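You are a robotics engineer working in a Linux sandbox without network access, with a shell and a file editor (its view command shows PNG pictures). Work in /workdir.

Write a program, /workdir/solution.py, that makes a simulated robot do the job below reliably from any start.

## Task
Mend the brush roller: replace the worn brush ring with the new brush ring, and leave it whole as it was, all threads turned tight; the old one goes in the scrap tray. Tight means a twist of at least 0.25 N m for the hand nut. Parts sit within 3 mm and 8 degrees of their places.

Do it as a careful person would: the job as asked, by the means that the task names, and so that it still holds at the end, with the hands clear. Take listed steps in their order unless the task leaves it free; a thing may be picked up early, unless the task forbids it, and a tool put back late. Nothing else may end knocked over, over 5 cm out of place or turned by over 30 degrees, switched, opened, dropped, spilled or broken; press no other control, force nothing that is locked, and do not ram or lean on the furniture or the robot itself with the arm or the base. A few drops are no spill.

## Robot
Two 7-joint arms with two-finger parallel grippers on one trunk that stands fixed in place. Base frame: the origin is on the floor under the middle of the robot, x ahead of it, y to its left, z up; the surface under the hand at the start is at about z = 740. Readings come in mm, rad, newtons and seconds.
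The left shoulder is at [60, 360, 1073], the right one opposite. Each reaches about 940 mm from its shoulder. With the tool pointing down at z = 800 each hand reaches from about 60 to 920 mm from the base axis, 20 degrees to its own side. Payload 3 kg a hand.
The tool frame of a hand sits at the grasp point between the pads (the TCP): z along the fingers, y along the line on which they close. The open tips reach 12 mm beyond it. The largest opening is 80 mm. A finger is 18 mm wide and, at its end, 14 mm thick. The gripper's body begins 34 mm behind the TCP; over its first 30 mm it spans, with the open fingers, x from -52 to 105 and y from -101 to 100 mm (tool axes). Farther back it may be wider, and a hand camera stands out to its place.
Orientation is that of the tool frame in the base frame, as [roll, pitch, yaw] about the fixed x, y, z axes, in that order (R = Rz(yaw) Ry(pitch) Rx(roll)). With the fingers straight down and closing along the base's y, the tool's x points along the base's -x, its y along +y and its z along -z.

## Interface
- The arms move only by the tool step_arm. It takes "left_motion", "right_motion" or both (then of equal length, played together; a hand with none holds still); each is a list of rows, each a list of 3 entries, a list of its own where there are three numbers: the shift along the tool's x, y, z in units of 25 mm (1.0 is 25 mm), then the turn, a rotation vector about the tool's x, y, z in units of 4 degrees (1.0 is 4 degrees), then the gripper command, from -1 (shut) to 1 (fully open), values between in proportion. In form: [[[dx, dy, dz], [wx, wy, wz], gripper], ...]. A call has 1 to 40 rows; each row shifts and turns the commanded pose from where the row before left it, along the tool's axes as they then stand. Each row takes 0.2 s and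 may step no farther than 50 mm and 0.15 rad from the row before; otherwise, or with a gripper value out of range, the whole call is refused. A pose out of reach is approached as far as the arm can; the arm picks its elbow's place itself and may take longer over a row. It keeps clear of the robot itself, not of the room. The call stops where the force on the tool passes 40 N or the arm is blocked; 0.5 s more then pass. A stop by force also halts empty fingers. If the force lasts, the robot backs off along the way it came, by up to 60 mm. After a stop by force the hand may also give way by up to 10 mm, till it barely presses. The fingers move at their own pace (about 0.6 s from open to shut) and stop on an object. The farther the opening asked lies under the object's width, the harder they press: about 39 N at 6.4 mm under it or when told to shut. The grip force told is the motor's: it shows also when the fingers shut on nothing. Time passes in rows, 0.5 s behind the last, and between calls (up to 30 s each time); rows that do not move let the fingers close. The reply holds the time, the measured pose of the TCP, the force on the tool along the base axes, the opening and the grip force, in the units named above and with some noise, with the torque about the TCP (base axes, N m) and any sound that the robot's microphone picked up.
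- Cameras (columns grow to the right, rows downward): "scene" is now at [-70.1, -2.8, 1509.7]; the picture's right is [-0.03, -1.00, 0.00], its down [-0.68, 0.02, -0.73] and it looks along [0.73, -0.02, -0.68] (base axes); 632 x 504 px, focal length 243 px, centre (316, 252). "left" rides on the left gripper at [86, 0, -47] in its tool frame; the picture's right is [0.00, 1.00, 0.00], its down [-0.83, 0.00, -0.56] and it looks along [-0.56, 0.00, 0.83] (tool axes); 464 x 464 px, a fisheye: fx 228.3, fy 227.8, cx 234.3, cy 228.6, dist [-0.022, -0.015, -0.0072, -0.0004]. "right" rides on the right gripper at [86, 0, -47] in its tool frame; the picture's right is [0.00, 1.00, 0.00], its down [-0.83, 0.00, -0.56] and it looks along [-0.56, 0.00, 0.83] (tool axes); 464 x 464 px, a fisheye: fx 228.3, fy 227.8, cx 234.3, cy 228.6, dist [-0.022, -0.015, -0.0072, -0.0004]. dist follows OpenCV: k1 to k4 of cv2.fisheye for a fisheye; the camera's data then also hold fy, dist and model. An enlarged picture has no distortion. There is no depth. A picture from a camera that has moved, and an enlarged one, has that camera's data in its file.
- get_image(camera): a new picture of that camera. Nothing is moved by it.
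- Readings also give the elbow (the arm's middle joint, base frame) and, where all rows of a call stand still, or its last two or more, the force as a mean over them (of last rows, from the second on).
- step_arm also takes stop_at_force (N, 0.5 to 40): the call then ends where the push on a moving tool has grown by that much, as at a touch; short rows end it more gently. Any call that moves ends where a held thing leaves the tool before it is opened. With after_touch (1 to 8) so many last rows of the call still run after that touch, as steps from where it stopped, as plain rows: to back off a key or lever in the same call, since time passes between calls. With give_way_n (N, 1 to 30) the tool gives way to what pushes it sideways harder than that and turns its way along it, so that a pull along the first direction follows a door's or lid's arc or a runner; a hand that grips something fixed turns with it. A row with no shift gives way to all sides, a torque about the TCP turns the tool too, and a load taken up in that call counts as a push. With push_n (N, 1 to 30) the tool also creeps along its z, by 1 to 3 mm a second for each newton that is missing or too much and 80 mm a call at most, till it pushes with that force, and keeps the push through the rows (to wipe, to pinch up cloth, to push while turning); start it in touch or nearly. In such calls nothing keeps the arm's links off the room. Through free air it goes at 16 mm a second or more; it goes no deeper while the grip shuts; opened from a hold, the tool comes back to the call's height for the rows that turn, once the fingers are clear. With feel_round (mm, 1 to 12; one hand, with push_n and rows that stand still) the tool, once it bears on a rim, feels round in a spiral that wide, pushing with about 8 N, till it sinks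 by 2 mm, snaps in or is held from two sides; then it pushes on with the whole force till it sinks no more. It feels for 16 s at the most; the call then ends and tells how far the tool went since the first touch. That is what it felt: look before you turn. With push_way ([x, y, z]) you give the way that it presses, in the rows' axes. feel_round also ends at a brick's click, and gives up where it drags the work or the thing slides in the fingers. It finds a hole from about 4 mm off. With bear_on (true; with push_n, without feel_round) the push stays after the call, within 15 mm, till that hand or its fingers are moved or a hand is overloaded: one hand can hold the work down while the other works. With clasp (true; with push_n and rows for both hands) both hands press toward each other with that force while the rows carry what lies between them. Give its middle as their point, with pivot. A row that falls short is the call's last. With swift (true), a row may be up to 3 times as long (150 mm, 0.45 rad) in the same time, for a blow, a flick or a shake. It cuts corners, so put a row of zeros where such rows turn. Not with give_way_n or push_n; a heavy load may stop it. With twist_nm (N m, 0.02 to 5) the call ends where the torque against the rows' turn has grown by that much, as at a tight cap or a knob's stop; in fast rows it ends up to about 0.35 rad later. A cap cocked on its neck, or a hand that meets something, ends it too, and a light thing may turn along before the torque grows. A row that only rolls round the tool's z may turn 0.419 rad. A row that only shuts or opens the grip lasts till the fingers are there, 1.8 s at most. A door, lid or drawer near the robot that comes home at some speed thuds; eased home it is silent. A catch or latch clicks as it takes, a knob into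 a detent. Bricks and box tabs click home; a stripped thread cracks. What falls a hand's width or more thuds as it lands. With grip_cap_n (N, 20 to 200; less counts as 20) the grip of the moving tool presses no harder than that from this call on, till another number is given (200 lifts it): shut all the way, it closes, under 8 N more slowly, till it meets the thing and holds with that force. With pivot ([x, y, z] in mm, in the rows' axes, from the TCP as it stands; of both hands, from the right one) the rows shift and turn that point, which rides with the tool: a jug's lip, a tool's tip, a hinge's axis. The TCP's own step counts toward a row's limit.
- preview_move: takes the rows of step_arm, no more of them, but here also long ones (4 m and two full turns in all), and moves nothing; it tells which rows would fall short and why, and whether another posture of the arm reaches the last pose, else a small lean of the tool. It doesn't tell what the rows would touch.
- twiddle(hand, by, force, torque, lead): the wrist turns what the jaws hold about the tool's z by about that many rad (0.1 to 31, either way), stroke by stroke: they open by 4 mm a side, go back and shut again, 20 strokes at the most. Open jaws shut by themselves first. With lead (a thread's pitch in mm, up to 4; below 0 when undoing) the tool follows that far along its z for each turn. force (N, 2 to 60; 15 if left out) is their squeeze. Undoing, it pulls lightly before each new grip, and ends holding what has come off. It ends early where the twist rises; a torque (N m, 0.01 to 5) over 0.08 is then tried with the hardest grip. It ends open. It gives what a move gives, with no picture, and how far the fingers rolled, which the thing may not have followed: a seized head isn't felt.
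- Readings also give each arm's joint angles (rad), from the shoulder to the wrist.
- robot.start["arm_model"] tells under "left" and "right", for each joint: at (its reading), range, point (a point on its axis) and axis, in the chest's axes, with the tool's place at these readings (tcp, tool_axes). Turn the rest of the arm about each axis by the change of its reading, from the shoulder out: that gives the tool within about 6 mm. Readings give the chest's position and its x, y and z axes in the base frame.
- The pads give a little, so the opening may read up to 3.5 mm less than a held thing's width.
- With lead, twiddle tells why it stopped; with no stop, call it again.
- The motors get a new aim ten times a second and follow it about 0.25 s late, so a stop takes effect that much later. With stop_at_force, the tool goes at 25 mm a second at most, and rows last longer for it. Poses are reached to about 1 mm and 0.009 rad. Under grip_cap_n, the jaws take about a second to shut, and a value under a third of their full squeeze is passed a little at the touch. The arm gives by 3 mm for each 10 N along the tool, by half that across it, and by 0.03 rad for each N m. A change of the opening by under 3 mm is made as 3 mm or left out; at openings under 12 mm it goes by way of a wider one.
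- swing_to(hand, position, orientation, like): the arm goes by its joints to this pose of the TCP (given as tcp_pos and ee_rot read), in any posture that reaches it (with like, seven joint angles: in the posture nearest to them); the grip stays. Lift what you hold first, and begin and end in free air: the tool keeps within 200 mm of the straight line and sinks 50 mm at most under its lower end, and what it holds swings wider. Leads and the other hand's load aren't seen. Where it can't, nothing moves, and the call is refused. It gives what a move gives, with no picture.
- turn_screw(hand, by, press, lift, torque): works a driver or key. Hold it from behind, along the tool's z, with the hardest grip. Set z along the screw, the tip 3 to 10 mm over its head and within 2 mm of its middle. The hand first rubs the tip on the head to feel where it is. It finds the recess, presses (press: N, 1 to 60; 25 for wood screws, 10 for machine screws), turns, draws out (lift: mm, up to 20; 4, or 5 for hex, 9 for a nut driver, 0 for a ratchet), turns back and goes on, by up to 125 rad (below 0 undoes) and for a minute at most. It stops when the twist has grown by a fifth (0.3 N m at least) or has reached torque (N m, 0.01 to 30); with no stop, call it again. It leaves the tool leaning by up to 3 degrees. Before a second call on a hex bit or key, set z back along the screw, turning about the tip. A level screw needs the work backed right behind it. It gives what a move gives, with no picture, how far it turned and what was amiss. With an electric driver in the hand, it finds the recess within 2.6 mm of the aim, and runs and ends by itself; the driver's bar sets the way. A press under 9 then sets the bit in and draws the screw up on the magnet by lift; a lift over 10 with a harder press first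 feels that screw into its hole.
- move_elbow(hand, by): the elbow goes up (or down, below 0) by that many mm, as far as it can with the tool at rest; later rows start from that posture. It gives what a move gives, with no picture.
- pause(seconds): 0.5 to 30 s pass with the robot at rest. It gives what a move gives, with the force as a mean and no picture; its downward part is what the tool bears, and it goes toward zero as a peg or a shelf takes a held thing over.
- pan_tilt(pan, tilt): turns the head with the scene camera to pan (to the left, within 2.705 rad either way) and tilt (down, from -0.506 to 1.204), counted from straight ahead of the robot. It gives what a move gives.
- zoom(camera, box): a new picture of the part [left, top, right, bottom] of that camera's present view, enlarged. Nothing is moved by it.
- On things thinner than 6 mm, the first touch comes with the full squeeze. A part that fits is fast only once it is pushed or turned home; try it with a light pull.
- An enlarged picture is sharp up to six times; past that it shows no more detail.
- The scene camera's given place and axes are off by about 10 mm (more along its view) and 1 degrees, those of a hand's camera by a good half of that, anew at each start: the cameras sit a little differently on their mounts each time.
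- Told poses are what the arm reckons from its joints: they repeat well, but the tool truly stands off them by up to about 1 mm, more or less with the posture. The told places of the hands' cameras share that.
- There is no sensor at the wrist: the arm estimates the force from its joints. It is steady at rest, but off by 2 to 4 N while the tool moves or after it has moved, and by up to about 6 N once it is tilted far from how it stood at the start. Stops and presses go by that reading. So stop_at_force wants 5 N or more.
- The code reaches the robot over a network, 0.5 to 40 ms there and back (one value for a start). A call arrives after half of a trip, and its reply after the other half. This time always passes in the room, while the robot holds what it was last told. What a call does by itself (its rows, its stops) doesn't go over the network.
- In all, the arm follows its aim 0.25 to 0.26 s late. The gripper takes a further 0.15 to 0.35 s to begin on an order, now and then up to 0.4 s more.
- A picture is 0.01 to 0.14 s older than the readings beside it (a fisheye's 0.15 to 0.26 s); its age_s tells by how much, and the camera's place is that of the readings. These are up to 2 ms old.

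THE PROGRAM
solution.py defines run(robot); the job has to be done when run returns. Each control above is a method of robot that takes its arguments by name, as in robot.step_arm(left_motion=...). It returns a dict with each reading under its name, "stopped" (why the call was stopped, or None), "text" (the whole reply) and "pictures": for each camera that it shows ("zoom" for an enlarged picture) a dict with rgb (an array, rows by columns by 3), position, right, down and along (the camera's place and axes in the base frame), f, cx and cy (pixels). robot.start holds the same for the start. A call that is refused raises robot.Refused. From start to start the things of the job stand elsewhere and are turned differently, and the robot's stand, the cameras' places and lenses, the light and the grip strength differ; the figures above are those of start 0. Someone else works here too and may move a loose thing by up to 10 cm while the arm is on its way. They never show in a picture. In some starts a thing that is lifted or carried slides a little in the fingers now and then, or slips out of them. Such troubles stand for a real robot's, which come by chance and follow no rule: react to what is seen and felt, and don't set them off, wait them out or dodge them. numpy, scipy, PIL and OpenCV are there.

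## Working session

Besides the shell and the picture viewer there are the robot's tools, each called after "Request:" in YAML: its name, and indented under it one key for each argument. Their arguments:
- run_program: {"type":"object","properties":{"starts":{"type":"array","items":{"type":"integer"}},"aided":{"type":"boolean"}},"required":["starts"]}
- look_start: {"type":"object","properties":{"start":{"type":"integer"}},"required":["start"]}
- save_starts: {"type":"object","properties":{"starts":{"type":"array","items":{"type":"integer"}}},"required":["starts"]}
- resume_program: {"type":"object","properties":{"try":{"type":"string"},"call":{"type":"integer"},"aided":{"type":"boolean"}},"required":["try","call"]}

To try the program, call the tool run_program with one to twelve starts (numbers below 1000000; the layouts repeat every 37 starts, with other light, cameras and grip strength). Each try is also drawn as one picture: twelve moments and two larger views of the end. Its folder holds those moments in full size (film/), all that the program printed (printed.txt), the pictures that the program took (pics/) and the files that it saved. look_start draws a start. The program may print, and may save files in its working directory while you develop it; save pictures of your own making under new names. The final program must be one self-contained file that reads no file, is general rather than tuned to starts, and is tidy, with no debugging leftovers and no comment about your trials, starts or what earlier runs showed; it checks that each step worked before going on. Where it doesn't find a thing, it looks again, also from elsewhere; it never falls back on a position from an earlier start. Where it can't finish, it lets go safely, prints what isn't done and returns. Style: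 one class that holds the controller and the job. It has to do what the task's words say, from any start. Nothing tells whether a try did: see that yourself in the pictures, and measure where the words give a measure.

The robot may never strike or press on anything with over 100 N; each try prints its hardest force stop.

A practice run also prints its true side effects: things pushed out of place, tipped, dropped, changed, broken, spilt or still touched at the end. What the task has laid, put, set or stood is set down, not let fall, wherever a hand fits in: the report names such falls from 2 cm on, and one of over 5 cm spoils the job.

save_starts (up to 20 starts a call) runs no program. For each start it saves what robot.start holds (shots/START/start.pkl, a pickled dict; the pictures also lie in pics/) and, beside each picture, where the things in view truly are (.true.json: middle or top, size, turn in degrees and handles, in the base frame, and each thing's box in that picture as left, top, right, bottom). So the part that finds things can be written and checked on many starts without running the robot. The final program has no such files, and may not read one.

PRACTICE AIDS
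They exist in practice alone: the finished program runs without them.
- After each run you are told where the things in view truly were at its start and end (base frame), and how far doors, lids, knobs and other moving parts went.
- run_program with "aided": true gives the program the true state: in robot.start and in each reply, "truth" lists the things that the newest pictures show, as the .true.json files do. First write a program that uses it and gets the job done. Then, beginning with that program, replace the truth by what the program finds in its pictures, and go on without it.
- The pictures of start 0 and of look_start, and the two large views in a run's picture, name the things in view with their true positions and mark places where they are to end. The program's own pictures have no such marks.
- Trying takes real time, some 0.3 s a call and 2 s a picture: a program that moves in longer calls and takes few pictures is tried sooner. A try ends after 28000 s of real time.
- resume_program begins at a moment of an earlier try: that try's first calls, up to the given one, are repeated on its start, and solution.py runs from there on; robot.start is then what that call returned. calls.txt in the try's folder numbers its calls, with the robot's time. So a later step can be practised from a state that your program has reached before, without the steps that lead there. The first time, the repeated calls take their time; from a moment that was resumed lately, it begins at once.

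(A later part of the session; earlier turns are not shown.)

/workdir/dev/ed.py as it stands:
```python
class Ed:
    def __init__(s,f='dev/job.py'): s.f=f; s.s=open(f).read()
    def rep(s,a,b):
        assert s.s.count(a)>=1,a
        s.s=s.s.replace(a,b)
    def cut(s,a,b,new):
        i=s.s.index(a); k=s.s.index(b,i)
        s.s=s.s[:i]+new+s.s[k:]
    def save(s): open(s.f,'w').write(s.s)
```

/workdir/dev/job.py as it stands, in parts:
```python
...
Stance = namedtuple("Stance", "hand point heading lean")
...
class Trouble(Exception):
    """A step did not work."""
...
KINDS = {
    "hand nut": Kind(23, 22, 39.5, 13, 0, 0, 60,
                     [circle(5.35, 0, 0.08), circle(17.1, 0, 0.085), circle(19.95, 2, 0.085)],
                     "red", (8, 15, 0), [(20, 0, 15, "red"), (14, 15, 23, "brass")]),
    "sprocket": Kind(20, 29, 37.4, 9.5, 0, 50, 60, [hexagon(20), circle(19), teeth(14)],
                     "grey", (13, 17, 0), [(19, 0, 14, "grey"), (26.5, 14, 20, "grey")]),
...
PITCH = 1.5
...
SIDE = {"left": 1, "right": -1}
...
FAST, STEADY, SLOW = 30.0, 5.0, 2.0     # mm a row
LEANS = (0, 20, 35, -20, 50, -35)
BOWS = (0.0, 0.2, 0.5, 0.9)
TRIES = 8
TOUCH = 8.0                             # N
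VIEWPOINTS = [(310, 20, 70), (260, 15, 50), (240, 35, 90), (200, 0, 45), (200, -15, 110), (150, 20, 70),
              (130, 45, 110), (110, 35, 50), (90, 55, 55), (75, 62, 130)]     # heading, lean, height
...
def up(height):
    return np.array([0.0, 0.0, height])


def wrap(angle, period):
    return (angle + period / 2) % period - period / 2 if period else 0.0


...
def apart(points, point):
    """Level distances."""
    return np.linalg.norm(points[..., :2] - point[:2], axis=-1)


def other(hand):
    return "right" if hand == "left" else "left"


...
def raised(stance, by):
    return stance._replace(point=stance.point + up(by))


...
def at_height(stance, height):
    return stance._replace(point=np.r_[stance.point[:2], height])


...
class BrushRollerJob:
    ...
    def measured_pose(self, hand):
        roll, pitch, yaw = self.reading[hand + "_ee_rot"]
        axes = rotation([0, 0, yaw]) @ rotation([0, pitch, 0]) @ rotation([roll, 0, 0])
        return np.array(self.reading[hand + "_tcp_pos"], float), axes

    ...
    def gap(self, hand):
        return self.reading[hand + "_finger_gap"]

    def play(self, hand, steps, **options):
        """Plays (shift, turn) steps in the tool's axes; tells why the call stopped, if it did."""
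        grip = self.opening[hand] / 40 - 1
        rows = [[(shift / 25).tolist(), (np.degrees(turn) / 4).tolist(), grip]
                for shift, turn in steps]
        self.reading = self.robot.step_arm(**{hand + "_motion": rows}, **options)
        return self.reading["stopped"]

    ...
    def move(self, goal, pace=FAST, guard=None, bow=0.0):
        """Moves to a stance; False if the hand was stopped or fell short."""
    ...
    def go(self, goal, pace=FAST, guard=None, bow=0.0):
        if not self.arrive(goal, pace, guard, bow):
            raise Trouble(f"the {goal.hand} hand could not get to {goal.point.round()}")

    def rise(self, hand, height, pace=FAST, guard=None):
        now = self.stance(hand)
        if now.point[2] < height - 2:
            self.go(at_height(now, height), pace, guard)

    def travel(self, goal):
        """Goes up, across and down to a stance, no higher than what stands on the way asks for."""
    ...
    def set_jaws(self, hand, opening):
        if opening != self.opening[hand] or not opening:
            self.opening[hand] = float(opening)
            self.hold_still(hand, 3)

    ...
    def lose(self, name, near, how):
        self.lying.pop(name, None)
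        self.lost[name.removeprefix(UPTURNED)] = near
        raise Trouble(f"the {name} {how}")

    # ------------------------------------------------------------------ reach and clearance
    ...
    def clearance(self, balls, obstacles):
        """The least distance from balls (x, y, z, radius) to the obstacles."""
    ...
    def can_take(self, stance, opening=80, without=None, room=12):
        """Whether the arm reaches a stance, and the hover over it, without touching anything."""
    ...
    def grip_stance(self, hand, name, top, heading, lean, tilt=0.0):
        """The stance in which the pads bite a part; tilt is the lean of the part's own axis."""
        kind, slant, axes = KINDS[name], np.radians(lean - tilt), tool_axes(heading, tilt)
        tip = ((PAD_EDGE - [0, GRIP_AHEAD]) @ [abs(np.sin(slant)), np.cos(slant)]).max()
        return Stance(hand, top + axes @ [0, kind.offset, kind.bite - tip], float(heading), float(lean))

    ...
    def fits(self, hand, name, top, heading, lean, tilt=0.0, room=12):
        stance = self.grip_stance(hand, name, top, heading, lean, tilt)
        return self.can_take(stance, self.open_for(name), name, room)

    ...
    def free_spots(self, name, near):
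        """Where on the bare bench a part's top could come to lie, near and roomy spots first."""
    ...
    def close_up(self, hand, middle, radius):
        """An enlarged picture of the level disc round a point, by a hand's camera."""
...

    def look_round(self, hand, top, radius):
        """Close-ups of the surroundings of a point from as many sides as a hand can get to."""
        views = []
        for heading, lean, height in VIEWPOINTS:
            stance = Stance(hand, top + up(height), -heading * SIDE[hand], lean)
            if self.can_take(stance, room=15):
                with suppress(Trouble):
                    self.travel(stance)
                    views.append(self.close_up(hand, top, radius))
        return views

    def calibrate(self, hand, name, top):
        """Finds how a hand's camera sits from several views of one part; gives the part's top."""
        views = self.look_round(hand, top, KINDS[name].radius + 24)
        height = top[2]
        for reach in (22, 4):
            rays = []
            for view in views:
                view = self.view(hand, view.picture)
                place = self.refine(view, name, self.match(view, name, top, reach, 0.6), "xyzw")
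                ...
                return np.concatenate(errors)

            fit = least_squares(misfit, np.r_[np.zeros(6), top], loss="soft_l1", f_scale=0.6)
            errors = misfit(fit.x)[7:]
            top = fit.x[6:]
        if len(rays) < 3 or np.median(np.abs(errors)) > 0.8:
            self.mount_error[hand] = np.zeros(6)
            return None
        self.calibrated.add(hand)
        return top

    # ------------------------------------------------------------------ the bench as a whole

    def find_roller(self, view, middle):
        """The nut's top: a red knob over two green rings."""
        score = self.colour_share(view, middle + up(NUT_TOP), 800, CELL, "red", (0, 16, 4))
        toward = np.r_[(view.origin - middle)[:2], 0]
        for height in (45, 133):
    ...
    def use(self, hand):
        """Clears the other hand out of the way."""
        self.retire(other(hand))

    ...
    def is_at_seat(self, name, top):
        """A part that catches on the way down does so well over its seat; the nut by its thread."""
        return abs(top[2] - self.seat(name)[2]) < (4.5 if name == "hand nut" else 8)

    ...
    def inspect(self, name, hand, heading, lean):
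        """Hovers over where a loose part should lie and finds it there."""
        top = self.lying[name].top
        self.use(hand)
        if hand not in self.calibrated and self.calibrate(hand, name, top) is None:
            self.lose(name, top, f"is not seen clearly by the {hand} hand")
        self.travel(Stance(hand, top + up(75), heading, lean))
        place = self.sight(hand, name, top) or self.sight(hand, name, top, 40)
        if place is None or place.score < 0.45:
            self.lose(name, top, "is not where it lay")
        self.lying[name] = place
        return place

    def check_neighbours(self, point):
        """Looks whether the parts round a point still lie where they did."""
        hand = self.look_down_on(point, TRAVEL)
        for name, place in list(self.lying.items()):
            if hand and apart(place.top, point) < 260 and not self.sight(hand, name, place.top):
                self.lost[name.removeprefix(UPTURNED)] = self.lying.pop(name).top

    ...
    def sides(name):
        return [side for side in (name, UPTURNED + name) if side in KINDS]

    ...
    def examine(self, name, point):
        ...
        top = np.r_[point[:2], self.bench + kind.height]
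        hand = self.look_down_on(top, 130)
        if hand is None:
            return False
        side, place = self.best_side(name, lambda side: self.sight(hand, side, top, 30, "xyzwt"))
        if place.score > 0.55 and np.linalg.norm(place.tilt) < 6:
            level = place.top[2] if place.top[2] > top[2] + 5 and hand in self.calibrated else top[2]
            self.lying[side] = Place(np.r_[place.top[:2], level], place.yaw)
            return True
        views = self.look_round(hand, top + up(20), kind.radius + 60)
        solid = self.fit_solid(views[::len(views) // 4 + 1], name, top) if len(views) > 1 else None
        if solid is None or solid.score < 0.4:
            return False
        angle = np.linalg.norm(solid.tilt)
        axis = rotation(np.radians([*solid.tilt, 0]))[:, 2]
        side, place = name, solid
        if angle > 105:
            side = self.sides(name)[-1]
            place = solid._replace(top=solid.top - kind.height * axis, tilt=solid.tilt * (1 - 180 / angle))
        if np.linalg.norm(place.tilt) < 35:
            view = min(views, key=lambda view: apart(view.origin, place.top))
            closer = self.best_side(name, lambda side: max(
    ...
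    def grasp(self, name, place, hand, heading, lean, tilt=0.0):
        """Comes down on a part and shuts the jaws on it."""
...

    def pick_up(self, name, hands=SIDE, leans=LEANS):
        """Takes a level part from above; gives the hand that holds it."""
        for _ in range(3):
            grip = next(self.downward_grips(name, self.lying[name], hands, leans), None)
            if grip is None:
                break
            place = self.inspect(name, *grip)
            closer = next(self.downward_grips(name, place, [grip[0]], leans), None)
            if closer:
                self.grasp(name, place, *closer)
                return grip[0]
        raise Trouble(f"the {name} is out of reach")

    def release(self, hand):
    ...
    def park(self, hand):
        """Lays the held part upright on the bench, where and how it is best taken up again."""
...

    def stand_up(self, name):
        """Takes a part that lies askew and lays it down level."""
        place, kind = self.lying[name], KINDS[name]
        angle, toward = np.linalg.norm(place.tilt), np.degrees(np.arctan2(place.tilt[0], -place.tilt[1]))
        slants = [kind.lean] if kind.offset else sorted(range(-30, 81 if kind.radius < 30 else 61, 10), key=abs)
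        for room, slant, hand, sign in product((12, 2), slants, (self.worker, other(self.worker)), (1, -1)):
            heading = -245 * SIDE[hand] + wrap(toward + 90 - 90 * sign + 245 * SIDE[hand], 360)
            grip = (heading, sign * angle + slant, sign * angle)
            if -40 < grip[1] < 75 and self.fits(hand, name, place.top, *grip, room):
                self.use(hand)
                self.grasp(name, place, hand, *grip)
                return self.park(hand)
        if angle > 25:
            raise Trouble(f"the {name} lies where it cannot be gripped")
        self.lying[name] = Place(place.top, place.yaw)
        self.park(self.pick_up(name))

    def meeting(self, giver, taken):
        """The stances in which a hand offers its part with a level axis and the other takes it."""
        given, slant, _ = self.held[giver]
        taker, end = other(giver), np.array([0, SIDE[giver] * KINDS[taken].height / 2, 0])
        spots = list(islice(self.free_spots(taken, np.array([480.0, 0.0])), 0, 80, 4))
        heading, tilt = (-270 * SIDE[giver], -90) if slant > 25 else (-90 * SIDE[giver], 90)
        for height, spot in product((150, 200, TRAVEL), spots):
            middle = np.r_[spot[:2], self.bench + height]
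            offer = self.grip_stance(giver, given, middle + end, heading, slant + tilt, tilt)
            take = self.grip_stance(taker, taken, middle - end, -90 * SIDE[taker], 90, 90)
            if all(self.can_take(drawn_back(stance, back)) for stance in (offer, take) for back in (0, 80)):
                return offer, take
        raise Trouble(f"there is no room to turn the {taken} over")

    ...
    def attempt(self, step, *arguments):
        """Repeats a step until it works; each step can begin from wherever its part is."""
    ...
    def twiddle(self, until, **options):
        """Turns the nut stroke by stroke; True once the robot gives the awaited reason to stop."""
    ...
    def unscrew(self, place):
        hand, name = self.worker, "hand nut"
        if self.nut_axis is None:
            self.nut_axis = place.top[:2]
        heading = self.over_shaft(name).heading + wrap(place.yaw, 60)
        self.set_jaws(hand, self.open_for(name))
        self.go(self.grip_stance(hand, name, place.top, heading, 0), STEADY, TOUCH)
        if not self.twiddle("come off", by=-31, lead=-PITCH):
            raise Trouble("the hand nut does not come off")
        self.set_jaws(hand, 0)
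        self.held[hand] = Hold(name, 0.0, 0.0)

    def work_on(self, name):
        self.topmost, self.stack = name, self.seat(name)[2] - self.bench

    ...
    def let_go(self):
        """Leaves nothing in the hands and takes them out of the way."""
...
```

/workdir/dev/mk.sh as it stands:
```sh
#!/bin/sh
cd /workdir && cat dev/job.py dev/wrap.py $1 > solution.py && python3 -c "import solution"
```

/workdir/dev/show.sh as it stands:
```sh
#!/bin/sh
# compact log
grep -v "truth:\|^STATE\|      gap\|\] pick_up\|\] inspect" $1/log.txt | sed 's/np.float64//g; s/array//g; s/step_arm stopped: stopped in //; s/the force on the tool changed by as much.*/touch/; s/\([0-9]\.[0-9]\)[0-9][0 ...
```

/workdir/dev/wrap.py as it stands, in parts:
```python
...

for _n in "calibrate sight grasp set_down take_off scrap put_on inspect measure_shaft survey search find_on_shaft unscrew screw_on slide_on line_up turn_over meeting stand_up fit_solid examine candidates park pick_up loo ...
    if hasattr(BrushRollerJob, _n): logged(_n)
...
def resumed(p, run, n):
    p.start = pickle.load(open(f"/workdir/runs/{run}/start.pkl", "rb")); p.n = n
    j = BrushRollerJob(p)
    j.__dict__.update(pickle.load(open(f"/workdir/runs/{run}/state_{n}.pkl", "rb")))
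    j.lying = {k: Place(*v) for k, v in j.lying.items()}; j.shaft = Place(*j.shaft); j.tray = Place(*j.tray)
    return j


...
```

```bash
cd /workdir && sh dev/show.sh runs/047_start31 220 | tail -60; echo ------; sh dev/show.sh runs/047_start33 240 | sed -n '/take_off top ring/,$p' | head -120
```

```text
 -> Place(top=([ 672.7, -288.5, 744.1]), yaw=84, tilt=([0., 0.]), score=1.1) [([672.0, -288.0, 744.0], -94.0)]
[175 t=524] sight right worn ring [ 673. -287.8 776.1]
 -> [ 672.9 -287.7 776.1] yaw 5.9 tilt [0. 0.] score 0.94 ERR [-0.1 1.3 0.1] yawerr 0.9 truetilt 0 cpu 0.4 share 0.76
[176 t=524] put_on new ring
[177 t=530] calibrate left new ring [736.7 227.5 772.1]
 inspect TROUBLE the new ring is not seen clearly by the left hand
 pick_up TROUBLE the new ring is not seen clearly by the left hand
 put_on TROUBLE the new ring is not seen clearly by the left hand
PRINT trying again: the new ring is not seen clearly by the left hand
[200 t=577] search new ring [736.7 227.5 772.1]
[202 t=581] candidates left new ring [736.7 227.5 772.1]
 -> [([808.7, 166.5, 772.1]), ([807.7, 166.5, 772.1]), ([808.7, 165.5, 756.1])] cpu 1.1
[203 t=581] examine new ring [808.7 166.5 772.1]
[205 t=587] sight left new ring [808.7 166.5 772.1] 30 xyzwt
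 -> [813.2 163.3 761.7] yaw 22.1 tilt [-1.1 0.3] score 0.95 ERR [ -1.8 -1.7 -10.3] yawerr 0.1 truetilt 0 cpu 0.5 share 1.00
[206 t=587] sight left upturned new ring [808.7 166.5 772.1] 30 xyzwt
 -> [813.5 163.3 760.3] yaw 22.9 tilt [-7.2 11.8] score 0.55 ERR [ -1.5 -1.7 -11.7] yawerr 0.9 truetilt 0 cpu 0.3 share 1.00
 -> True cpu 0.9
[207 t=587] put_on new ring
[207 t=587] calibrate left new ring [813.2 163.3 772.1]
 inspect TROUBLE the new ring is not seen clearly by the left hand
 pick_up TROUBLE the new ring is not seen clearly by the left hand
 put_on TROUBLE the new ring is not seen clearly by the left hand
PRINT trying again: the new ring is not seen clearly by the left hand
[216 t=607] search new ring [813.2 163.3 772.1]
[218 t=615] candidates left new ring [813.2 163.3 772.1]
 -> [([812.2, 160.3, 772.1]), ([812.2, 161.3, 772.1]), ([811.2, 161.3, 756.1])] cpu 1.0
[219 t=615] examine new ring [812.2 160.3 772.1]
[221 t=619] sight left new ring [812.2 160.3 772.1] 30 xyzwt
 -> [813.1 163.5 762.2] yaw 21.9 tilt [-1.1 0.2] score 0.95 ERR [-1.9 -1.5 -9.8] yawerr -0.1 truetilt 0 cpu 0.4 share 1.00
[222 t=619] sight left upturned new ring [812.2 160.3 772.1] 30 xyzwt
 -> [813.1 165.1 751.9] yaw 22.0 tilt [-10.4 0.6] score 0.61 ERR [ -1.9 0.1 -20.1] yawerr -0.0 truetilt 0 cpu 0.3 share 1.00
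 -> True cpu 0.8
[223 t=619] put_on new ring
[223 t=619] calibrate left new ring [813.1 163.5 772.1]
 inspect TROUBLE the new ring is not seen clearly by the left hand
 pick_up TROUBLE the new ring is not seen clearly by the left hand
 put_on TROUBLE the new ring is not seen clearly by the left hand
PRINT trying again: the new ring is not seen clearly by the left hand
[232 t=639] search new ring [813.1 163.5 772.1]
[234 t=648] candidates left new ring [813.1 163.5 772.1]
 -> [([812.1, 160.5, 772.1]), ([812.1, 161.5, 772.1]), ([811.1, 161.5, 756.1])] cpu 0.9
[235 t=648] examine new ring [812.1 160.5 772.1]
[237 t=652] sight left new ring [812.1 160.5 772.1] 30 xyzwt
 -> [813.3 163.3 761.1] yaw 22.1 tilt [-1.2 0.2] score 0.94 ERR [ -1.7 -1.7 -10.9] yawerr 0.1 truetilt 0 cpu 0.4 share 1.00
[238 t=652] sight left upturned new ring [812.1 160.5 772.1] 30 xyzwt
 -> [813.1 165.2 752. ] yaw 21.9 tilt [-10.5 0.4] score 0.61 ERR [ -1.9 0.2 -20. ] yawerr -0.1 truetilt 0 cpu 0.3 share 1.00
 -> True cpu 0.8
[239 t=652] put_on new ring
[239 t=652] calibrate left new ring [813.3 163.3 772.1]
PRINT ~~~~~^^^^^^^^^^^^^^^^^^^^^^^^^^^^^^^^^^^^^^^^^^^^^^^^^^^^^^
 File "solution.py", line 320, in lose
 raise Trouble(f"the {name} {how}")
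 ~~~~~~~^^^^^^^^^^^^^^^^^^^^^
 File "solution.py", line 1505, in _count
 if _seen[text] > (1 if "nut is not seen in its place" in text else 3): raise KeyboardInterrupt(text)
 ^^^^^^^^^^^^^^^^^^^^^^^^^^^^^
KeyboardInterrupt: the new ring is not seen clearly by the left hand

PRINT END 249 calls, clock 678.7 cpu 28
------
[91 t=351] take_off top ring
[91 t=351] find_on_shaft top ring
[93 t=357] sight right top ring [598. -10.6 893.9] 6 xyzw
 -> [598.2 -10.2 895.4] yaw -0.2 tilt [0. 0.] score 0.81 ERR [ 1.2 -0.2 1.4] yawerr -0.2 truetilt 0 cpu 0.3 share 1.00
[94 t=357] grasp top ring right 90.0 55
[99 t=366] park right
[100 t=370] set_down [318. 40. 771.9] right 90.0 55.0
 SLIP at [399.5, 520.0, 1143.9] [469.4, 9.1, 1005.4] 80.0 31.3
 [102 t=372] row 6 (right hand): the held thing left the tool; the commanded pose is now the measured one
 set_down TROUBLE the top ring slipped out of the fingers
 park TROUBLE the top ring slipped out of the fingers
 take_off TROUBLE the top ring slipped out of the fingers
PRINT trying again: the top ring slipped out of the fingers
[104 t=376] search top ring [ 469.5 12.4 1003.1]
[105 t=379] candidates right top ring [ 469.5 12.4 1003.1]
 -> [([426.5, 27.4, 771.9]), ([426.5, 27.4, 771.9]), ([425.5, 24.4, 755.9]), ([485.5, 24.4, 755.9]), ([425.5, 84.4, 755.9])] cpu 1.0
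[106 t=379] examine top ring [426.5 27.4 771.9]
[108 t=384] sight right top ring [426.5 27.4 771.9] 30 xyzwt
 -> [427.3 27.5 775.4] yaw 7.5 tilt [-1.5 1.6] score 0.49 ERR [ 2.3 2.5 -1.6] yawerr 0.5 truetilt 165 cpu 0.4 share 0.98
[109 t=384] sight right upturned top ring [426.5 27.4 771.9] 30 xyzwt
 -> [426.9 28.3 777.8] yaw 6.5 tilt [-13.3 4.5] score 0.93 ERR [1.9 3.3 0.8] yawerr -0.5 truetilt 165 cpu 0.3 share 1.00
[146 t=446] fit_solid top ring [426.5 27.4 771.9]
 -> Place(top=([427.5, 29.8, 784.1]), yaw=0.0, tilt=([-13.6, 2.7]), score=(0.9)) cpu 6.0
 -> True cpu 8.1
[146 t=446] stand_up upturned top ring
[146 t=446] grasp upturned top ring right 249.0 43.0 8.0
[155 t=477] check_neighbours [427.3 27.8 779.6]
[157 t=486] sight right new ring [586. 165.4 771.9]
 -> [593.1 163.5 771.9] yaw -20.1 tilt [0. 0.] score 0.86 ERR [ 1.1 -0.5 -0.1] yawerr -0.1 truetilt 0 cpu 0.4 share 1.00
[158 t=486] sight right hand nut [399.9 -20.5 762.9]
 -> [401.1 -23.7 762.9] yaw -2.4 tilt [0. 0.] score 0.79 ERR [ 0.1 -0.7 0.4] yawerr -0.4 truetilt 0 cpu 0.2 share 0.70
[159 t=486] sight right sprocket [ 419. -101.7 759.9]
 -> None; true (([ 418., -101., 760.]), -90.0, 0)
[160 t=486] sight right end disc [419.4 118.8 755.9]
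 -> [419.1 119.3 755.9] yaw 0.0 tilt [0. 0.] score 0.86 ERR [ 1.1 -0.7 -0.1] yawerr 0.0 truetilt 0 cpu 0.1 share 1.00
 grasp TROUBLE the upturned top ring was missed by the jaws
 stand_up TROUBLE the upturned top ring was missed by the jaws
PRINT trying again: the upturned top ring was missed by the jaws
[162 t=488] search sprocket [ 419. -101.7 759.9]
[163 t=490] candidates right sprocket [ 419. -101.7 759.9]
 -> [([ 418. , -101.7, 759.9]), ([ 418. , -101.7, 759.9]), ([447. , 22.3, 749.9]), ([ 419. , -101.7, 749.9])] cpu 1.1
[164 t=490] examine sprocket [ 418. -101.7 759.9]
[166 t=494] sight right sprocket [ 418. -101.7 759.9] 30 xyzwt
 -> [ 419.2 -101.6 761.5] yaw -0.7 tilt [-0.4 -0.2] score 0.89 ERR [ 1.2 -0.6 1.5] yawerr -0.7 truetilt 0 cpu 0.3 share 1.00
[167 t=494] sight right upturned sprocket [ 418. -101.7 759.9] 30 xyzwt
 -> [ 419.1 -101.7 760.1] yaw -0.3 tilt [0.5 0.5] score 0.60 ERR [ 1.1 -0.7 0.1] yawerr -0.3 truetilt 0 cpu 0.2 share 0.97
 -> True cpu 0.5
[169 t=497] search top ring [427.3 27.8 779.6]
[171 t=501] candidates right top ring [427.3 27.8 779.6]
 -> [([443.3, 14.8, 771.9]), ([444.3, 15.8, 771.9]), ([443.3, 11.8, 755.9]), ([441.3, 71.8, 755.9])] cpu 1.0
[172 t=501] examine top ring [443.3 14.8 771.9]
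[174 t=505] sight right top ring [443.3 14.8 771.9] 30 xyzwt
 -> [444.1 14.7 773.2] yaw -7.0 tilt [2.9 0.4] score 0.48 ERR [ 4.1 0.7 -2.8] yawerr 1.0 truetilt 167 cpu 0.4 share 0.99
[175 t=505] sight right upturned top ring [443.3 14.8 771.9] 30 xyzwt
 -> [443.3 15.8 777.5] yaw -9.1 tilt [-7. 11.3] score 0.92 ERR [3.3 1.8 1.5] yawerr -1.1 truetilt 167 cpu 0.3 share 0.98
[195 t=546] fit_solid top ring [443.3 14.8 771.9]
 -> Place(top=([436.9, 11.4, 744.4]), yaw=0.0, tilt=([ 85.3, -144. ]), score=(0.8)) cpu 5.2
 -> True cpu 7.2
[195 t=546] stand_up upturned top ring
[195 t=546] grasp upturned top ring right 391.0 22.5 -12.4
[203 t=578] park right
[203 t=578] set_down [298. 140. 771.9] right 99.9 35.0
 SLIP at [400.0, 520.0, 1143.5] [457.6, -9.0, 814.3] 80.0 0.0
 [204 t=580] row 2 (right hand): the held thing left the tool; the commanded pose is now the measured one
 set_down TROUBLE the upturned top ring slipped out of the fingers
 park TROUBLE the upturned top ring slipped out of the fingers
 stand_up TROUBLE the upturned top ring slipped out of the fingers
PRINT trying again: the upturned top ring slipped out of the fingers
[207 t=586] search top ring [458.9 -8.2 810.6]
[210 t=602] candidates right top ring [458.9 -8.2 810.6]
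 -> [([426.9, 25.8, 771.9]), ([427.9, 25.8, 771.9]), ([424.9, 23.8, 755.9]), ([484.9, 23.8, 755.9]), ([424.9, 83.8, 755.9])] cpu 1.0
[211 t=602] examine top ring [426.9 25.8 771.9]
[213 t=608] sight right top ring [426.9 25.8 771.9] 30 xyzwt
 -> [428.1 24.3 772.3] yaw -10.2 tilt [2. 1.1] score 0.48 ERR [ 3.1 1.3 -3.7] yawerr 0.8 truetilt 169 cpu 0.4 share 0.99
[214 t=608] sight right upturned top ring [426.9 25.8 771.9] 30 xyzwt
 -> [427.2 25.4 777. ] yaw -11.8 tilt [-8.4 6.5] score 0.94 ERR [2.2 2.4 1. ] yawerr -0.8 truetilt 169 cpu 0.3 share 0.99
[248 t=666] fit_solid top ring [426.9 25.8 771.9]
 -> Place(top=([428.5, 26.3, 783.1]), yaw=0.0, tilt=([-7.9, 4.5]), score=(0.8)) cpu 3.2
 -> True cpu 5.0
[248 t=666] turn_over upturned top ring top ring
[250 t=678] calibrate left upturned top ring [428.3 25.2 779.8]
 -> [426.4 26.4 776.6] mount [ 0.4 -1.1 -2.5 0.4 0.2 -0.1] true (([425., 23., 776.]), -101.0, 169)
[286 t=743] sight left upturned top ring [428.3 25.2 779.8]
 -> [426.8 27.1 779.8] yaw -11.2 tilt [0. 0.] score 0.27 ERR [1.8 4.1 3.8] yawerr -0.2 truetilt 169 cpu 0.2 share 0.87
 inspect TROUBLE the upturned top ring is not where it lay
 pick_up TROUBLE the upturned top ring is not where it lay
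 turn_over TROUBLE the upturned top ring is not where it lay
PRINT trying again: the upturned top ring is not where it lay
[288 t=746] search top ring [428.3 25.2 779.8]
[291 t=758] candidates right top ring [428.3 25.2 779.8]
 -> [([428.3, 25.2, 771.9]), ([428.3, 26.2, 771.9]), ([428.3, 23.2, 755.9]), ([428.3, 83.2, 755.9]), ([488.3, 21.2, 755.9])] cpu 0.8
[292 t=758] examine top ring [428.3 25.2 771.9]
[294 t=762] sight right top ring [428.3 25.2 771.9] 30 xyzwt
 -> [427.8 24.7 774.3] yaw -10.2 tilt [0.7 0.7] score 0.50 ERR [ 2.8 1.7 -1.7] yawerr 0.8 truetilt 169 cpu 0.3 share 0.99
[295 t=762] sight right upturned top ring [428.3 25.2 771.9] 30 xyzwt
 -> [427.2 25.4 777.1] yaw -12.2 tilt [-8.4 6.5] score 0.94 ERR [2.2 2.4 1.1] yawerr -1.2 truetilt 169 cpu 0.2 share 1.00
[329 t=820] fit_solid top ring [428.3 25.2 771.9]
 -> Place(top=([427.9, 26.8, 783.3]), yaw=0.0, tilt=([-9.5, 4.3]), score=(0.9)) cpu 3.7
 -> True cpu 5.2
[329 t=820] stand_up upturned top ring
[329 t=820] grasp upturned top ring right 233.3 41.4 6.4
[338 t=848] check_neighbours [428. 25. 779.1]
[340 t=856] sight right new ring [586. 165.4 771.9]
 -> [593. 163.8 771.9] yaw -20.2 tilt [0. 0.] score 0.86 ERR [ 1. -0.2 -0.1] yawerr -0.2 truetilt 0 cpu 0.3 share 1.00
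[341 t=856] sight right hand nut [399.9 -20.5 762.9]
 -> None; true (([390. , -32. , 762.5]), 91.0, 0)
[342 t=856] sight right end disc [419.4 118.8 755.9]
 -> [418.9 119.5 755.9] yaw 0.0 tilt [0. 0.] score 0.90 ERR [ 0.9 -0.5 -0.1] yawerr 0.0 truetilt 0 cpu 0.1 share 1.00
[343 t=856] sight right sprocket [ 419.2 -101.6 759.9]
 -> [ 418. -101.7 759.9] yaw -0.4 tilt [0. 0.] score 0.33 ERR [-0. -0.7 -0.1] yawerr -0.4 truetilt 0 cpu 0.1 share 1.00
 grasp TROUBLE the upturned top ring was missed by the jaws
 stand_up TROUBLE the upturned top ring was missed by the jaws
PRINT trying again: the upturned top ring was missed by the jaws
[345 t=858] search hand nut [399.9 -20.5 762.9]
[346 t=859] candidates right hand nut [399.9 -20.5 762.9]
 -> [([390.9, -32.5, 762.9]), ([389.9, -34.5, 751.4])] cpu 0.8
[347 t=859] examine hand nut [390.9 -32.5 762.9]
[349 t=863] sight right hand nut [390.9 -32.5 762.9] 30 xyzwt
 -> [391.3 -33.8 763.3] yaw 0.9 tilt [-0.2 1.1] score 0.87 ERR [ 1.3 -1.8 0.8] yawerr -0.1 truetilt 0 cpu 0.2 share 0.92
[350 t=863] sight right upturned hand nut [390.9 -32.5 762.9] 30 xyzwt
```

```bash
cd /workdir && sh dev/show.sh runs/047_start28 220 | head -60; cat runs/047_start33/printed.txt | tail -40
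```

```text
[0 t=0] get_bearings
[0 t=0] survey
[7 t=20] sight left hand nut [772. 28. 953.] 80
 -> [748.6 40.6 953. ] yaw -0.7 tilt [0. 0.] score 0.84 ERR [1.6 0.6 0.5] yawerr -0.7 truetilt 0 cpu 0.3 share 1.00
[9 t=20] calibrate left hand nut [748.6 40.6 953. ]
 -> [747.8 42. 952.3] mount [ 1.2 1.3 -1.3 -0.1 -0.3 -0.3] true (([747. , 40. , 952.5]), -90.0, 0)
[21 t=40] take_off hand nut
[21 t=40] find_on_shaft hand nut
[22 t=51] sight left hand nut [747.8 42. 952.3] 6 xyzw
 -> [747.1 42. 953.9] yaw -0.1 tilt [0. 0.] score 0.72 ERR [0.1 2. 1.4] yawerr -0.1 truetilt 0 cpu 0.2 share 1.00
[23 t=51] sight left hand nut [747.1 42. 952.3]
 -> [748.7 41.9 952.3] yaw -0.4 tilt [0. 0.] score 0.62 ERR [ 1.7 1.9 -0.2] yawerr -0.4 truetilt 0 cpu 0.2 share 1.00
[24 t=51] unscrew
 [29 t=246] twiddle stopped: it has come off its thread and is still held
[30 t=248] park left
[31 t=249] set_down [547.8 40. 762.3] left -180.0 0.0
 SLIP at [748.0, 41.9, 1005.6] [399.3, -520.2, 1143.7] 30.4 80.2
 [32 t=250] row 2 (left hand): the held thing left the tool; the commanded pose is now the measured one
 set_down TROUBLE the hand nut slipped out of the fingers
 park TROUBLE the hand nut slipped out of the fingers
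 take_off TROUBLE the hand nut slipped out of the fingers
PRINT trying again: the hand nut slipped out of the fingers
[34 t=253] find_on_shaft hand nut
[35 t=258] sight left hand nut [747.8 42. 952.3] 6 xyzw
 -> None; true (([747. , 40. , 961.5]), -7.0, 0)
[36 t=258] sight left hand nut [747.8 42. 961.3] 6 xyzwt
 -> [746.9 41.7 963. ] yaw 22.5 tilt [0.3 0.5] score 0.85 ERR [-0.1 1.7 1.5] yawerr -0.5 truetilt 0 cpu 0.2 share 1.00
[37 t=258] sight left hand nut [747.8 42. 970.3] 6 xyzwt
 -> [746.3 41.8 963.7] yaw 22.5 tilt [0.3 0.9] score 0.84 ERR [-0.7 1.8 2.2] yawerr -0.5 truetilt 0 cpu 0.2 share 1.00
[38 t=258] take_off hand nut
[38 t=258] find_on_shaft hand nut
[39 t=259] sight left hand nut [747.8 42. 952.3] 6 xyzw
 -> None; true (([747. , 40. , 961.5]), -7.0, 0)
[40 t=259] sight left hand nut [747.8 42. 961.3] 6 xyzwt
 -> [746.8 41.8 963.2] yaw 22.4 tilt [0.3 0.6] score 0.84 ERR [-0.2 1.8 1.7] yawerr -0.6 truetilt 0 cpu 0.2 share 1.00
[41 t=259] sight left hand nut [747.8 42. 970.3] 6 xyzwt
 -> [746.7 41.8 963.2] yaw 22.5 tilt [0.3 0.6] score 0.84 ERR [-0.3 1.8 1.7] yawerr -0.5 truetilt 0 cpu 0.2 share 1.00
[42 t=259] sight left hand nut [746.8 41.8 963.2]
 -> [746.8 41.8 963.2] yaw 22.3 tilt [0. 0.] score 0.82 ERR [-0.2 1.8 1.7] yawerr -0.7 truetilt 0 cpu 0.1 share 1.00
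[43 t=259] unscrew
 [47 t=374] twiddle stopped: the grip shut on nothing
 [48 t=376] twiddle stopped: the jaws are shut, and hold nothing
 [49 t=378] twiddle stopped: the jaws are shut, and hold nothing
 unscrew TROUBLE the hand nut does not come off
 take_off TROUBLE the hand nut does not come off
PRINT trying again: the hand nut does not come off
[49 t=378] take_off hand nut
[49 t=378] find_on_shaft hand nut
[51 t=382] sight left hand nut [747.8 42. 952.3] 6 xyzw
 -> None; true (([747. , 40. , 961.5]), -18.0, 0)
[52 t=382] sight left hand nut [747.8 42. 961.3] 6 xyzwt
 -> [746.8 41.6 963.1] yaw 12.3 tilt [0.5 0.6] score 0.81 ERR [-0.2 1.6 1.6] yawerr 0.3 truetilt 0 cpu 0.2 share 1.00
[53 t=382] sight left hand nut [747.8 42. 970.3] 6 xyzwt
 -> [746.8 41.8 963.3] yaw 12.2 tilt [0.8 0.8] score 0.82 ERR [-0.2 1.8 1.8] yawerr 0.2 truetilt 0 cpu 0.2 share 1.00
[54 t=382] sight left hand nut [746.8 41.8 963.3]
 -> [746.8 42. 963.3] yaw 12.0 tilt [0. 0.] score 0.78 ERR [-0.2 2. 1.8] yawerr -0.0 truetilt 0 cpu 0.2 share 1.00
[55 t=382] unscrew
 [58 t=405] twiddle stopped: it has come off its thread and is still held
[59 t=406] park left
[60 t=407] set_down [547.8 40. 762.3] left -180.0 0.0
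trying again: the top ring slipped out of the fingers
trying again: the upturned top ring was missed by the jaws
trying again: the upturned top ring slipped out of the fingers
trying again: the upturned top ring is not where it lay
trying again: the upturned top ring was missed by the jaws
trying again: the upturned top ring slipped out of the fingers
trying again: the upturned top ring slipped out of the fingers
stopped, as the upturned top ring was missed by the jaws; not done: take off the top ring, take off the spacer, take off the worn ring, measure the shaft, scrap the worn ring, put on the new ring, put on the spacer, put on the top ring, put on the end disc, put on the sprocket, put on the hand nut, check that the worn ring is still in the tray
END 499 calls, clock 1195.0 cpu 72
```

```bash
cd /workdir && cp dev/job.py dev/job_v7.py && cat > dev/e1.py <<'EOF'
import sys; sys.path.insert(0,'dev')
from ed import Ed
e=Ed()
e.rep("TRIES = 8\n","TRIES = 14\nDRAG = 80.0\n")
e.cut("    def look_round(self","    def calibrate(self",'''    def viewpoints(self, hand, top):
        stances = [Stance(hand, top + up(height), -heading * SIDE[hand], lean)
                   for heading, lean, height in VIEWPOINTS]
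        return [stance for stance in stances if self.can_take(stance, room=15)]

    def look_round(self, hand, top, radius):
        """Close-ups of the surroundings of a point from as many sides as a hand can get to."""
        views = []
        for stance in self.viewpoints(hand, top):
            with suppress(Trouble):
                self.travel(stance)
                views.append(self.close_up(hand, top, radius))
        return views

''')
e.rep('''        self.calibrated.add(hand)
        return top
''','''        self.calibrated.add(hand)
        return top

    def calibrate_on_bench(self, hand):
        """Calibrates a hand's camera on a level part, first on that seen from the most sides."""
        tops = {name: place.top for name, place in self.lying.items() if not place.tilt.any()}
        names = sorted(tops, key=lambda name: -len(self.viewpoints(hand, tops[name])))
        return any(self.calibrate(hand, name, tops[name]) is not None for name in names)
''')
e.rep("if hand not in self.calibrated and self.calibrate(hand, name, top) is None:","if hand not in self.calibrated and not self.calibrate_on_bench(hand):")
e.rep('''            return True
        views = self.look_round(hand, top + up(20), kind.radius + 60)
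''','''            return True
        if place.score > 0.75 and np.linalg.norm(place.tilt) < 30:
            self.lying[side] = place
            return True
        views = self.look_round(hand, top + up(20), kind.radius + 60)
''')
e.rep('''        raise Trouble(f"the {name} is out of reach")
''','''        self.drag_clear(name)
''')
e.rep('''    def pick_up(self, name, hands=SIDE, leans=LEANS):''','''    def drags(self, name):
        """Pairs of stances between which a fingertip can draw a part away from what it touches."""
        top, obstacles = self.lying[name].top, self.obstacles(name)
        for spot in islice(self.free_spots(name, top), 0, 200, 5):
            way = np.r_[(spot - top)[:2], 0] * DRAG / max(apart(spot, top), DRAG)
            rooms = [self.clearance(np.array([np.r_[(top + share * way)[:2], 0, KINDS[name].radius]]), obstacles)
                     for share in np.linspace(0, 1, 5)]
            if min(rooms) > min(rooms[0], 10) - 1 and np.linalg.norm(way) > DRAG / 2:
                for lean, hand in product((0, 20, -20, 35), (self.worker, other(self.worker))):
                    for heading in range(90, 391, 45):
                        ends = [Stance(hand, point + up(8), -heading * SIDE[hand], lean)
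                                for point in (top, top + way)]
                        if all(self.can_take(end, 0, name, 2) for end in ends):
                            yield ends

    def drag_clear(self, name):
        """Presses the shut fingers on a part that cannot be gripped and draws it into the open."""
        start, end = next(self.drags(name), (None, None))
        if start is None:
            raise Trouble(f"the {name} is out of reach")
        hand = start.hand
        self.use(hand)
        self.set_jaws(hand, 0)
        self.travel(raised(start, 60))
        self.move(at_height(start, self.bench + 12), STEADY, 6)
        to_tool = self.aim[hand][1].T
        step = (to_tool @ (end.point - start.point) / 25, np.zeros(3))
        self.play(hand, [step] * 25, push_n=TOUCH, push_way=(to_tool @ up(-1)).tolist())
        self.aim[hand] = self.measured_pose(hand)
        self.rise(hand, start.point[2] + 60)
        self.give_up_on(name, start.point, "had to be drawn into the open")

    def give_up_on(self, name, near, how):
        """Forgets where a part is that the fingers have disturbed, and checks its neighbours."""
        self.lying.pop(name, None)
        self.check_neighbours(near)
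        self.lose(name, near, how)

    def pick_up(self, name, hands=SIDE, leans=LEANS):''')
e.rep('''        self.lying.pop(name, None)
        self.check_neighbours(place.top)
        self.lose(name, place.top, "was missed by the jaws")
''','''        self.give_up_on(name, place.top, "was missed by the jaws")
''')
e.cut("    def stand_up(self, name):","    def meeting(",'''    def stand_up(self, name):
        """Takes a part that lies askew and lays it down level."""
        place, kind = self.lying[name], KINDS[name]
        angle, toward = np.linalg.norm(place.tilt), np.degrees(np.arctan2(place.tilt[0], -place.tilt[1]))
        slants = [kind.lean] if kind.offset else sorted(range(-30, 81 if kind.radius < 30 else 61, 10), key=abs)
        if kind.offset and angle < 30 and any(self.drags(name)):
            self.drag_clear(name)
        for room, slant, hand, sign in product((12, 2), slants, (self.worker, other(self.worker)), (1, -1)):
            heading = -245 * SIDE[hand] + wrap(toward + 90 - 90 * sign + 245 * SIDE[hand], 360)
            grip = (heading, sign * angle + slant, sign * angle)
            if -40 < grip[1] < 75 and self.fits(hand, name, place.top, *grip, room):
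                self.use(hand)
                self.grasp(name, place, hand, *grip)
                return self.park(hand)
        self.drag_clear(name)

''')
e.rep('''        self.go(self.grip_stance(hand, name, place.top, heading, 0), STEADY, TOUCH)
        if not self.twiddle("come off", by=-31, lead=-PITCH):
''','''        grip = self.grip_stance(hand, name, place.top, heading, 0)
        self.go(grip, STEADY, TOUCH)
        loose = False
        if not self.is_at_seat(name, place.top):
            self.set_jaws(hand, 0)
            loose = self.move(raised(grip, 12), SLOW, TOUCH)
        if not loose and not self.twiddle("come off", by=-31, lead=-PITCH):
''')
e.save()
w=Ed('dev/wrap.py')
w.rep("check_neighbours get_bearings","check_neighbours get_bearings drag_clear calibrate_on_bench")
w.save()
EOF
python3 dev/e1.py && cat > dev/x10.py <<'EOF'


def experiment(p):
    now = p.start
    j = resumed(p, "047_start33", 91)
    j.reading = now
    j.aim = {h: j.measured_pose(h) for h in SIDE}
    j.opening["right"] = j.gap("right")
    j.work_on("top ring")
    j.lost["top ring"] = j.stance("right").point
    j.attempt(j.take_off, "top ring")
    j.let_go()
EOF
sh dev/mk.sh dev/x10.py; sed -n 100,106p runs/047_start33/calls.txt | cut -c1-200
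```

```text
100 369.8 s step_arm
101 370.8 s step_arm
102 372.3 s step_arm
103 374.4 s step_arm
104 375.9 s step_arm
105 379.1 s step_arm
106 379.1 s zoom
```

Request:
resume_program:
  try: "runs/047_start33"
  call: 103
  aided: true

```text
start 33: the program ran to its end; ended at 720 s after 161 calls; force stops 0; side effects: none; picture: runs/048_start33/film.png
truly, at the start (base frame, mm): brush ring middle [597.0, -10.0, 790.0], turned -90.0 degrees; brush ring middle [592.0, 164.0, 756.0], turned 10.0 degrees; brush ring middle [597.0, -10.0, 878.0], turned -90.0 degrees; end disc middle [597.0, -10.0, 902.0], turned -90.0 degrees; sprocket middle [597.0, -10.0, 920.0], turned -90.0 degrees; hand nut middle [597.0, -10.0, 941.0], turned -90.0 degrees; worn brush ring middle [597.0, -10.0, 834.0], turned -90.0 degrees; scrap tray top [770.0, -274.0, 744.0], turned -120.0 degrees
truly, at the end (base frame, mm): brush ring middle [597.0, -10.0, 790.0], turned -90.0 degrees; spacer middle [597.0, -10.0, 812.0], turned -90.0 degrees; brush ring middle [657.0, 194.0, 756.0], turned -31.0 degrees; spacer middle [597.0, -10.0, 856.0], turned -89.0 degrees; brush ring middle [357.0, 1.0, 756.0], turned -30.0 degrees; end disc middle [418.0, 120.0, 748.0], turned -91.0 degrees; sprocket middle [417.0, -102.0, 750.0], turned -92.0 degrees; hand nut middle [445.0, -78.0, 756.0], turned 98.0 degrees; worn brush ring middle [597.0, -10.0, 834.0], turned -89.0 degrees; scrap tray top [770.0, -274.0, 744.0], turned -120.0 degrees; air elbow middle [521.0, 530.0, 764.0], turned -90.0 degrees; electric cross screwdriver middle [716.0, 560.0, 899.0], turned -90.0 degrees; air elbow middle [521.0, 482.0, 764.0], turned -90.0 degrees; soft finger middle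 [616.0, 516.0, 797.0], turned -90.0 degrees; soft finger middle [616.0, 574.0, 797.0], turned -90.0 degrees; soft finger middle [616.0, 458.0, 797.0], turned -90.0 degrees
truly, parts that move: way bar (green end pushed in: it drives in; red: o slides from -5 (shut) to 5 (open) mm: 5 at the start, 5 to 5 on the way, 5 at the end; electric cross screwdriver shaft turns from 0 (shut) to 360 (open) degrees: -0 at the start, -0 to -0 on the way, -0 at the end
trying again: the upturned top ring had to be drawn into the open
trying again: the upturned top ring had to be drawn into the open
trying again: the upturned top ring slipped out of the fingers
END 252 calls, clock 720.1 cpu 24
```

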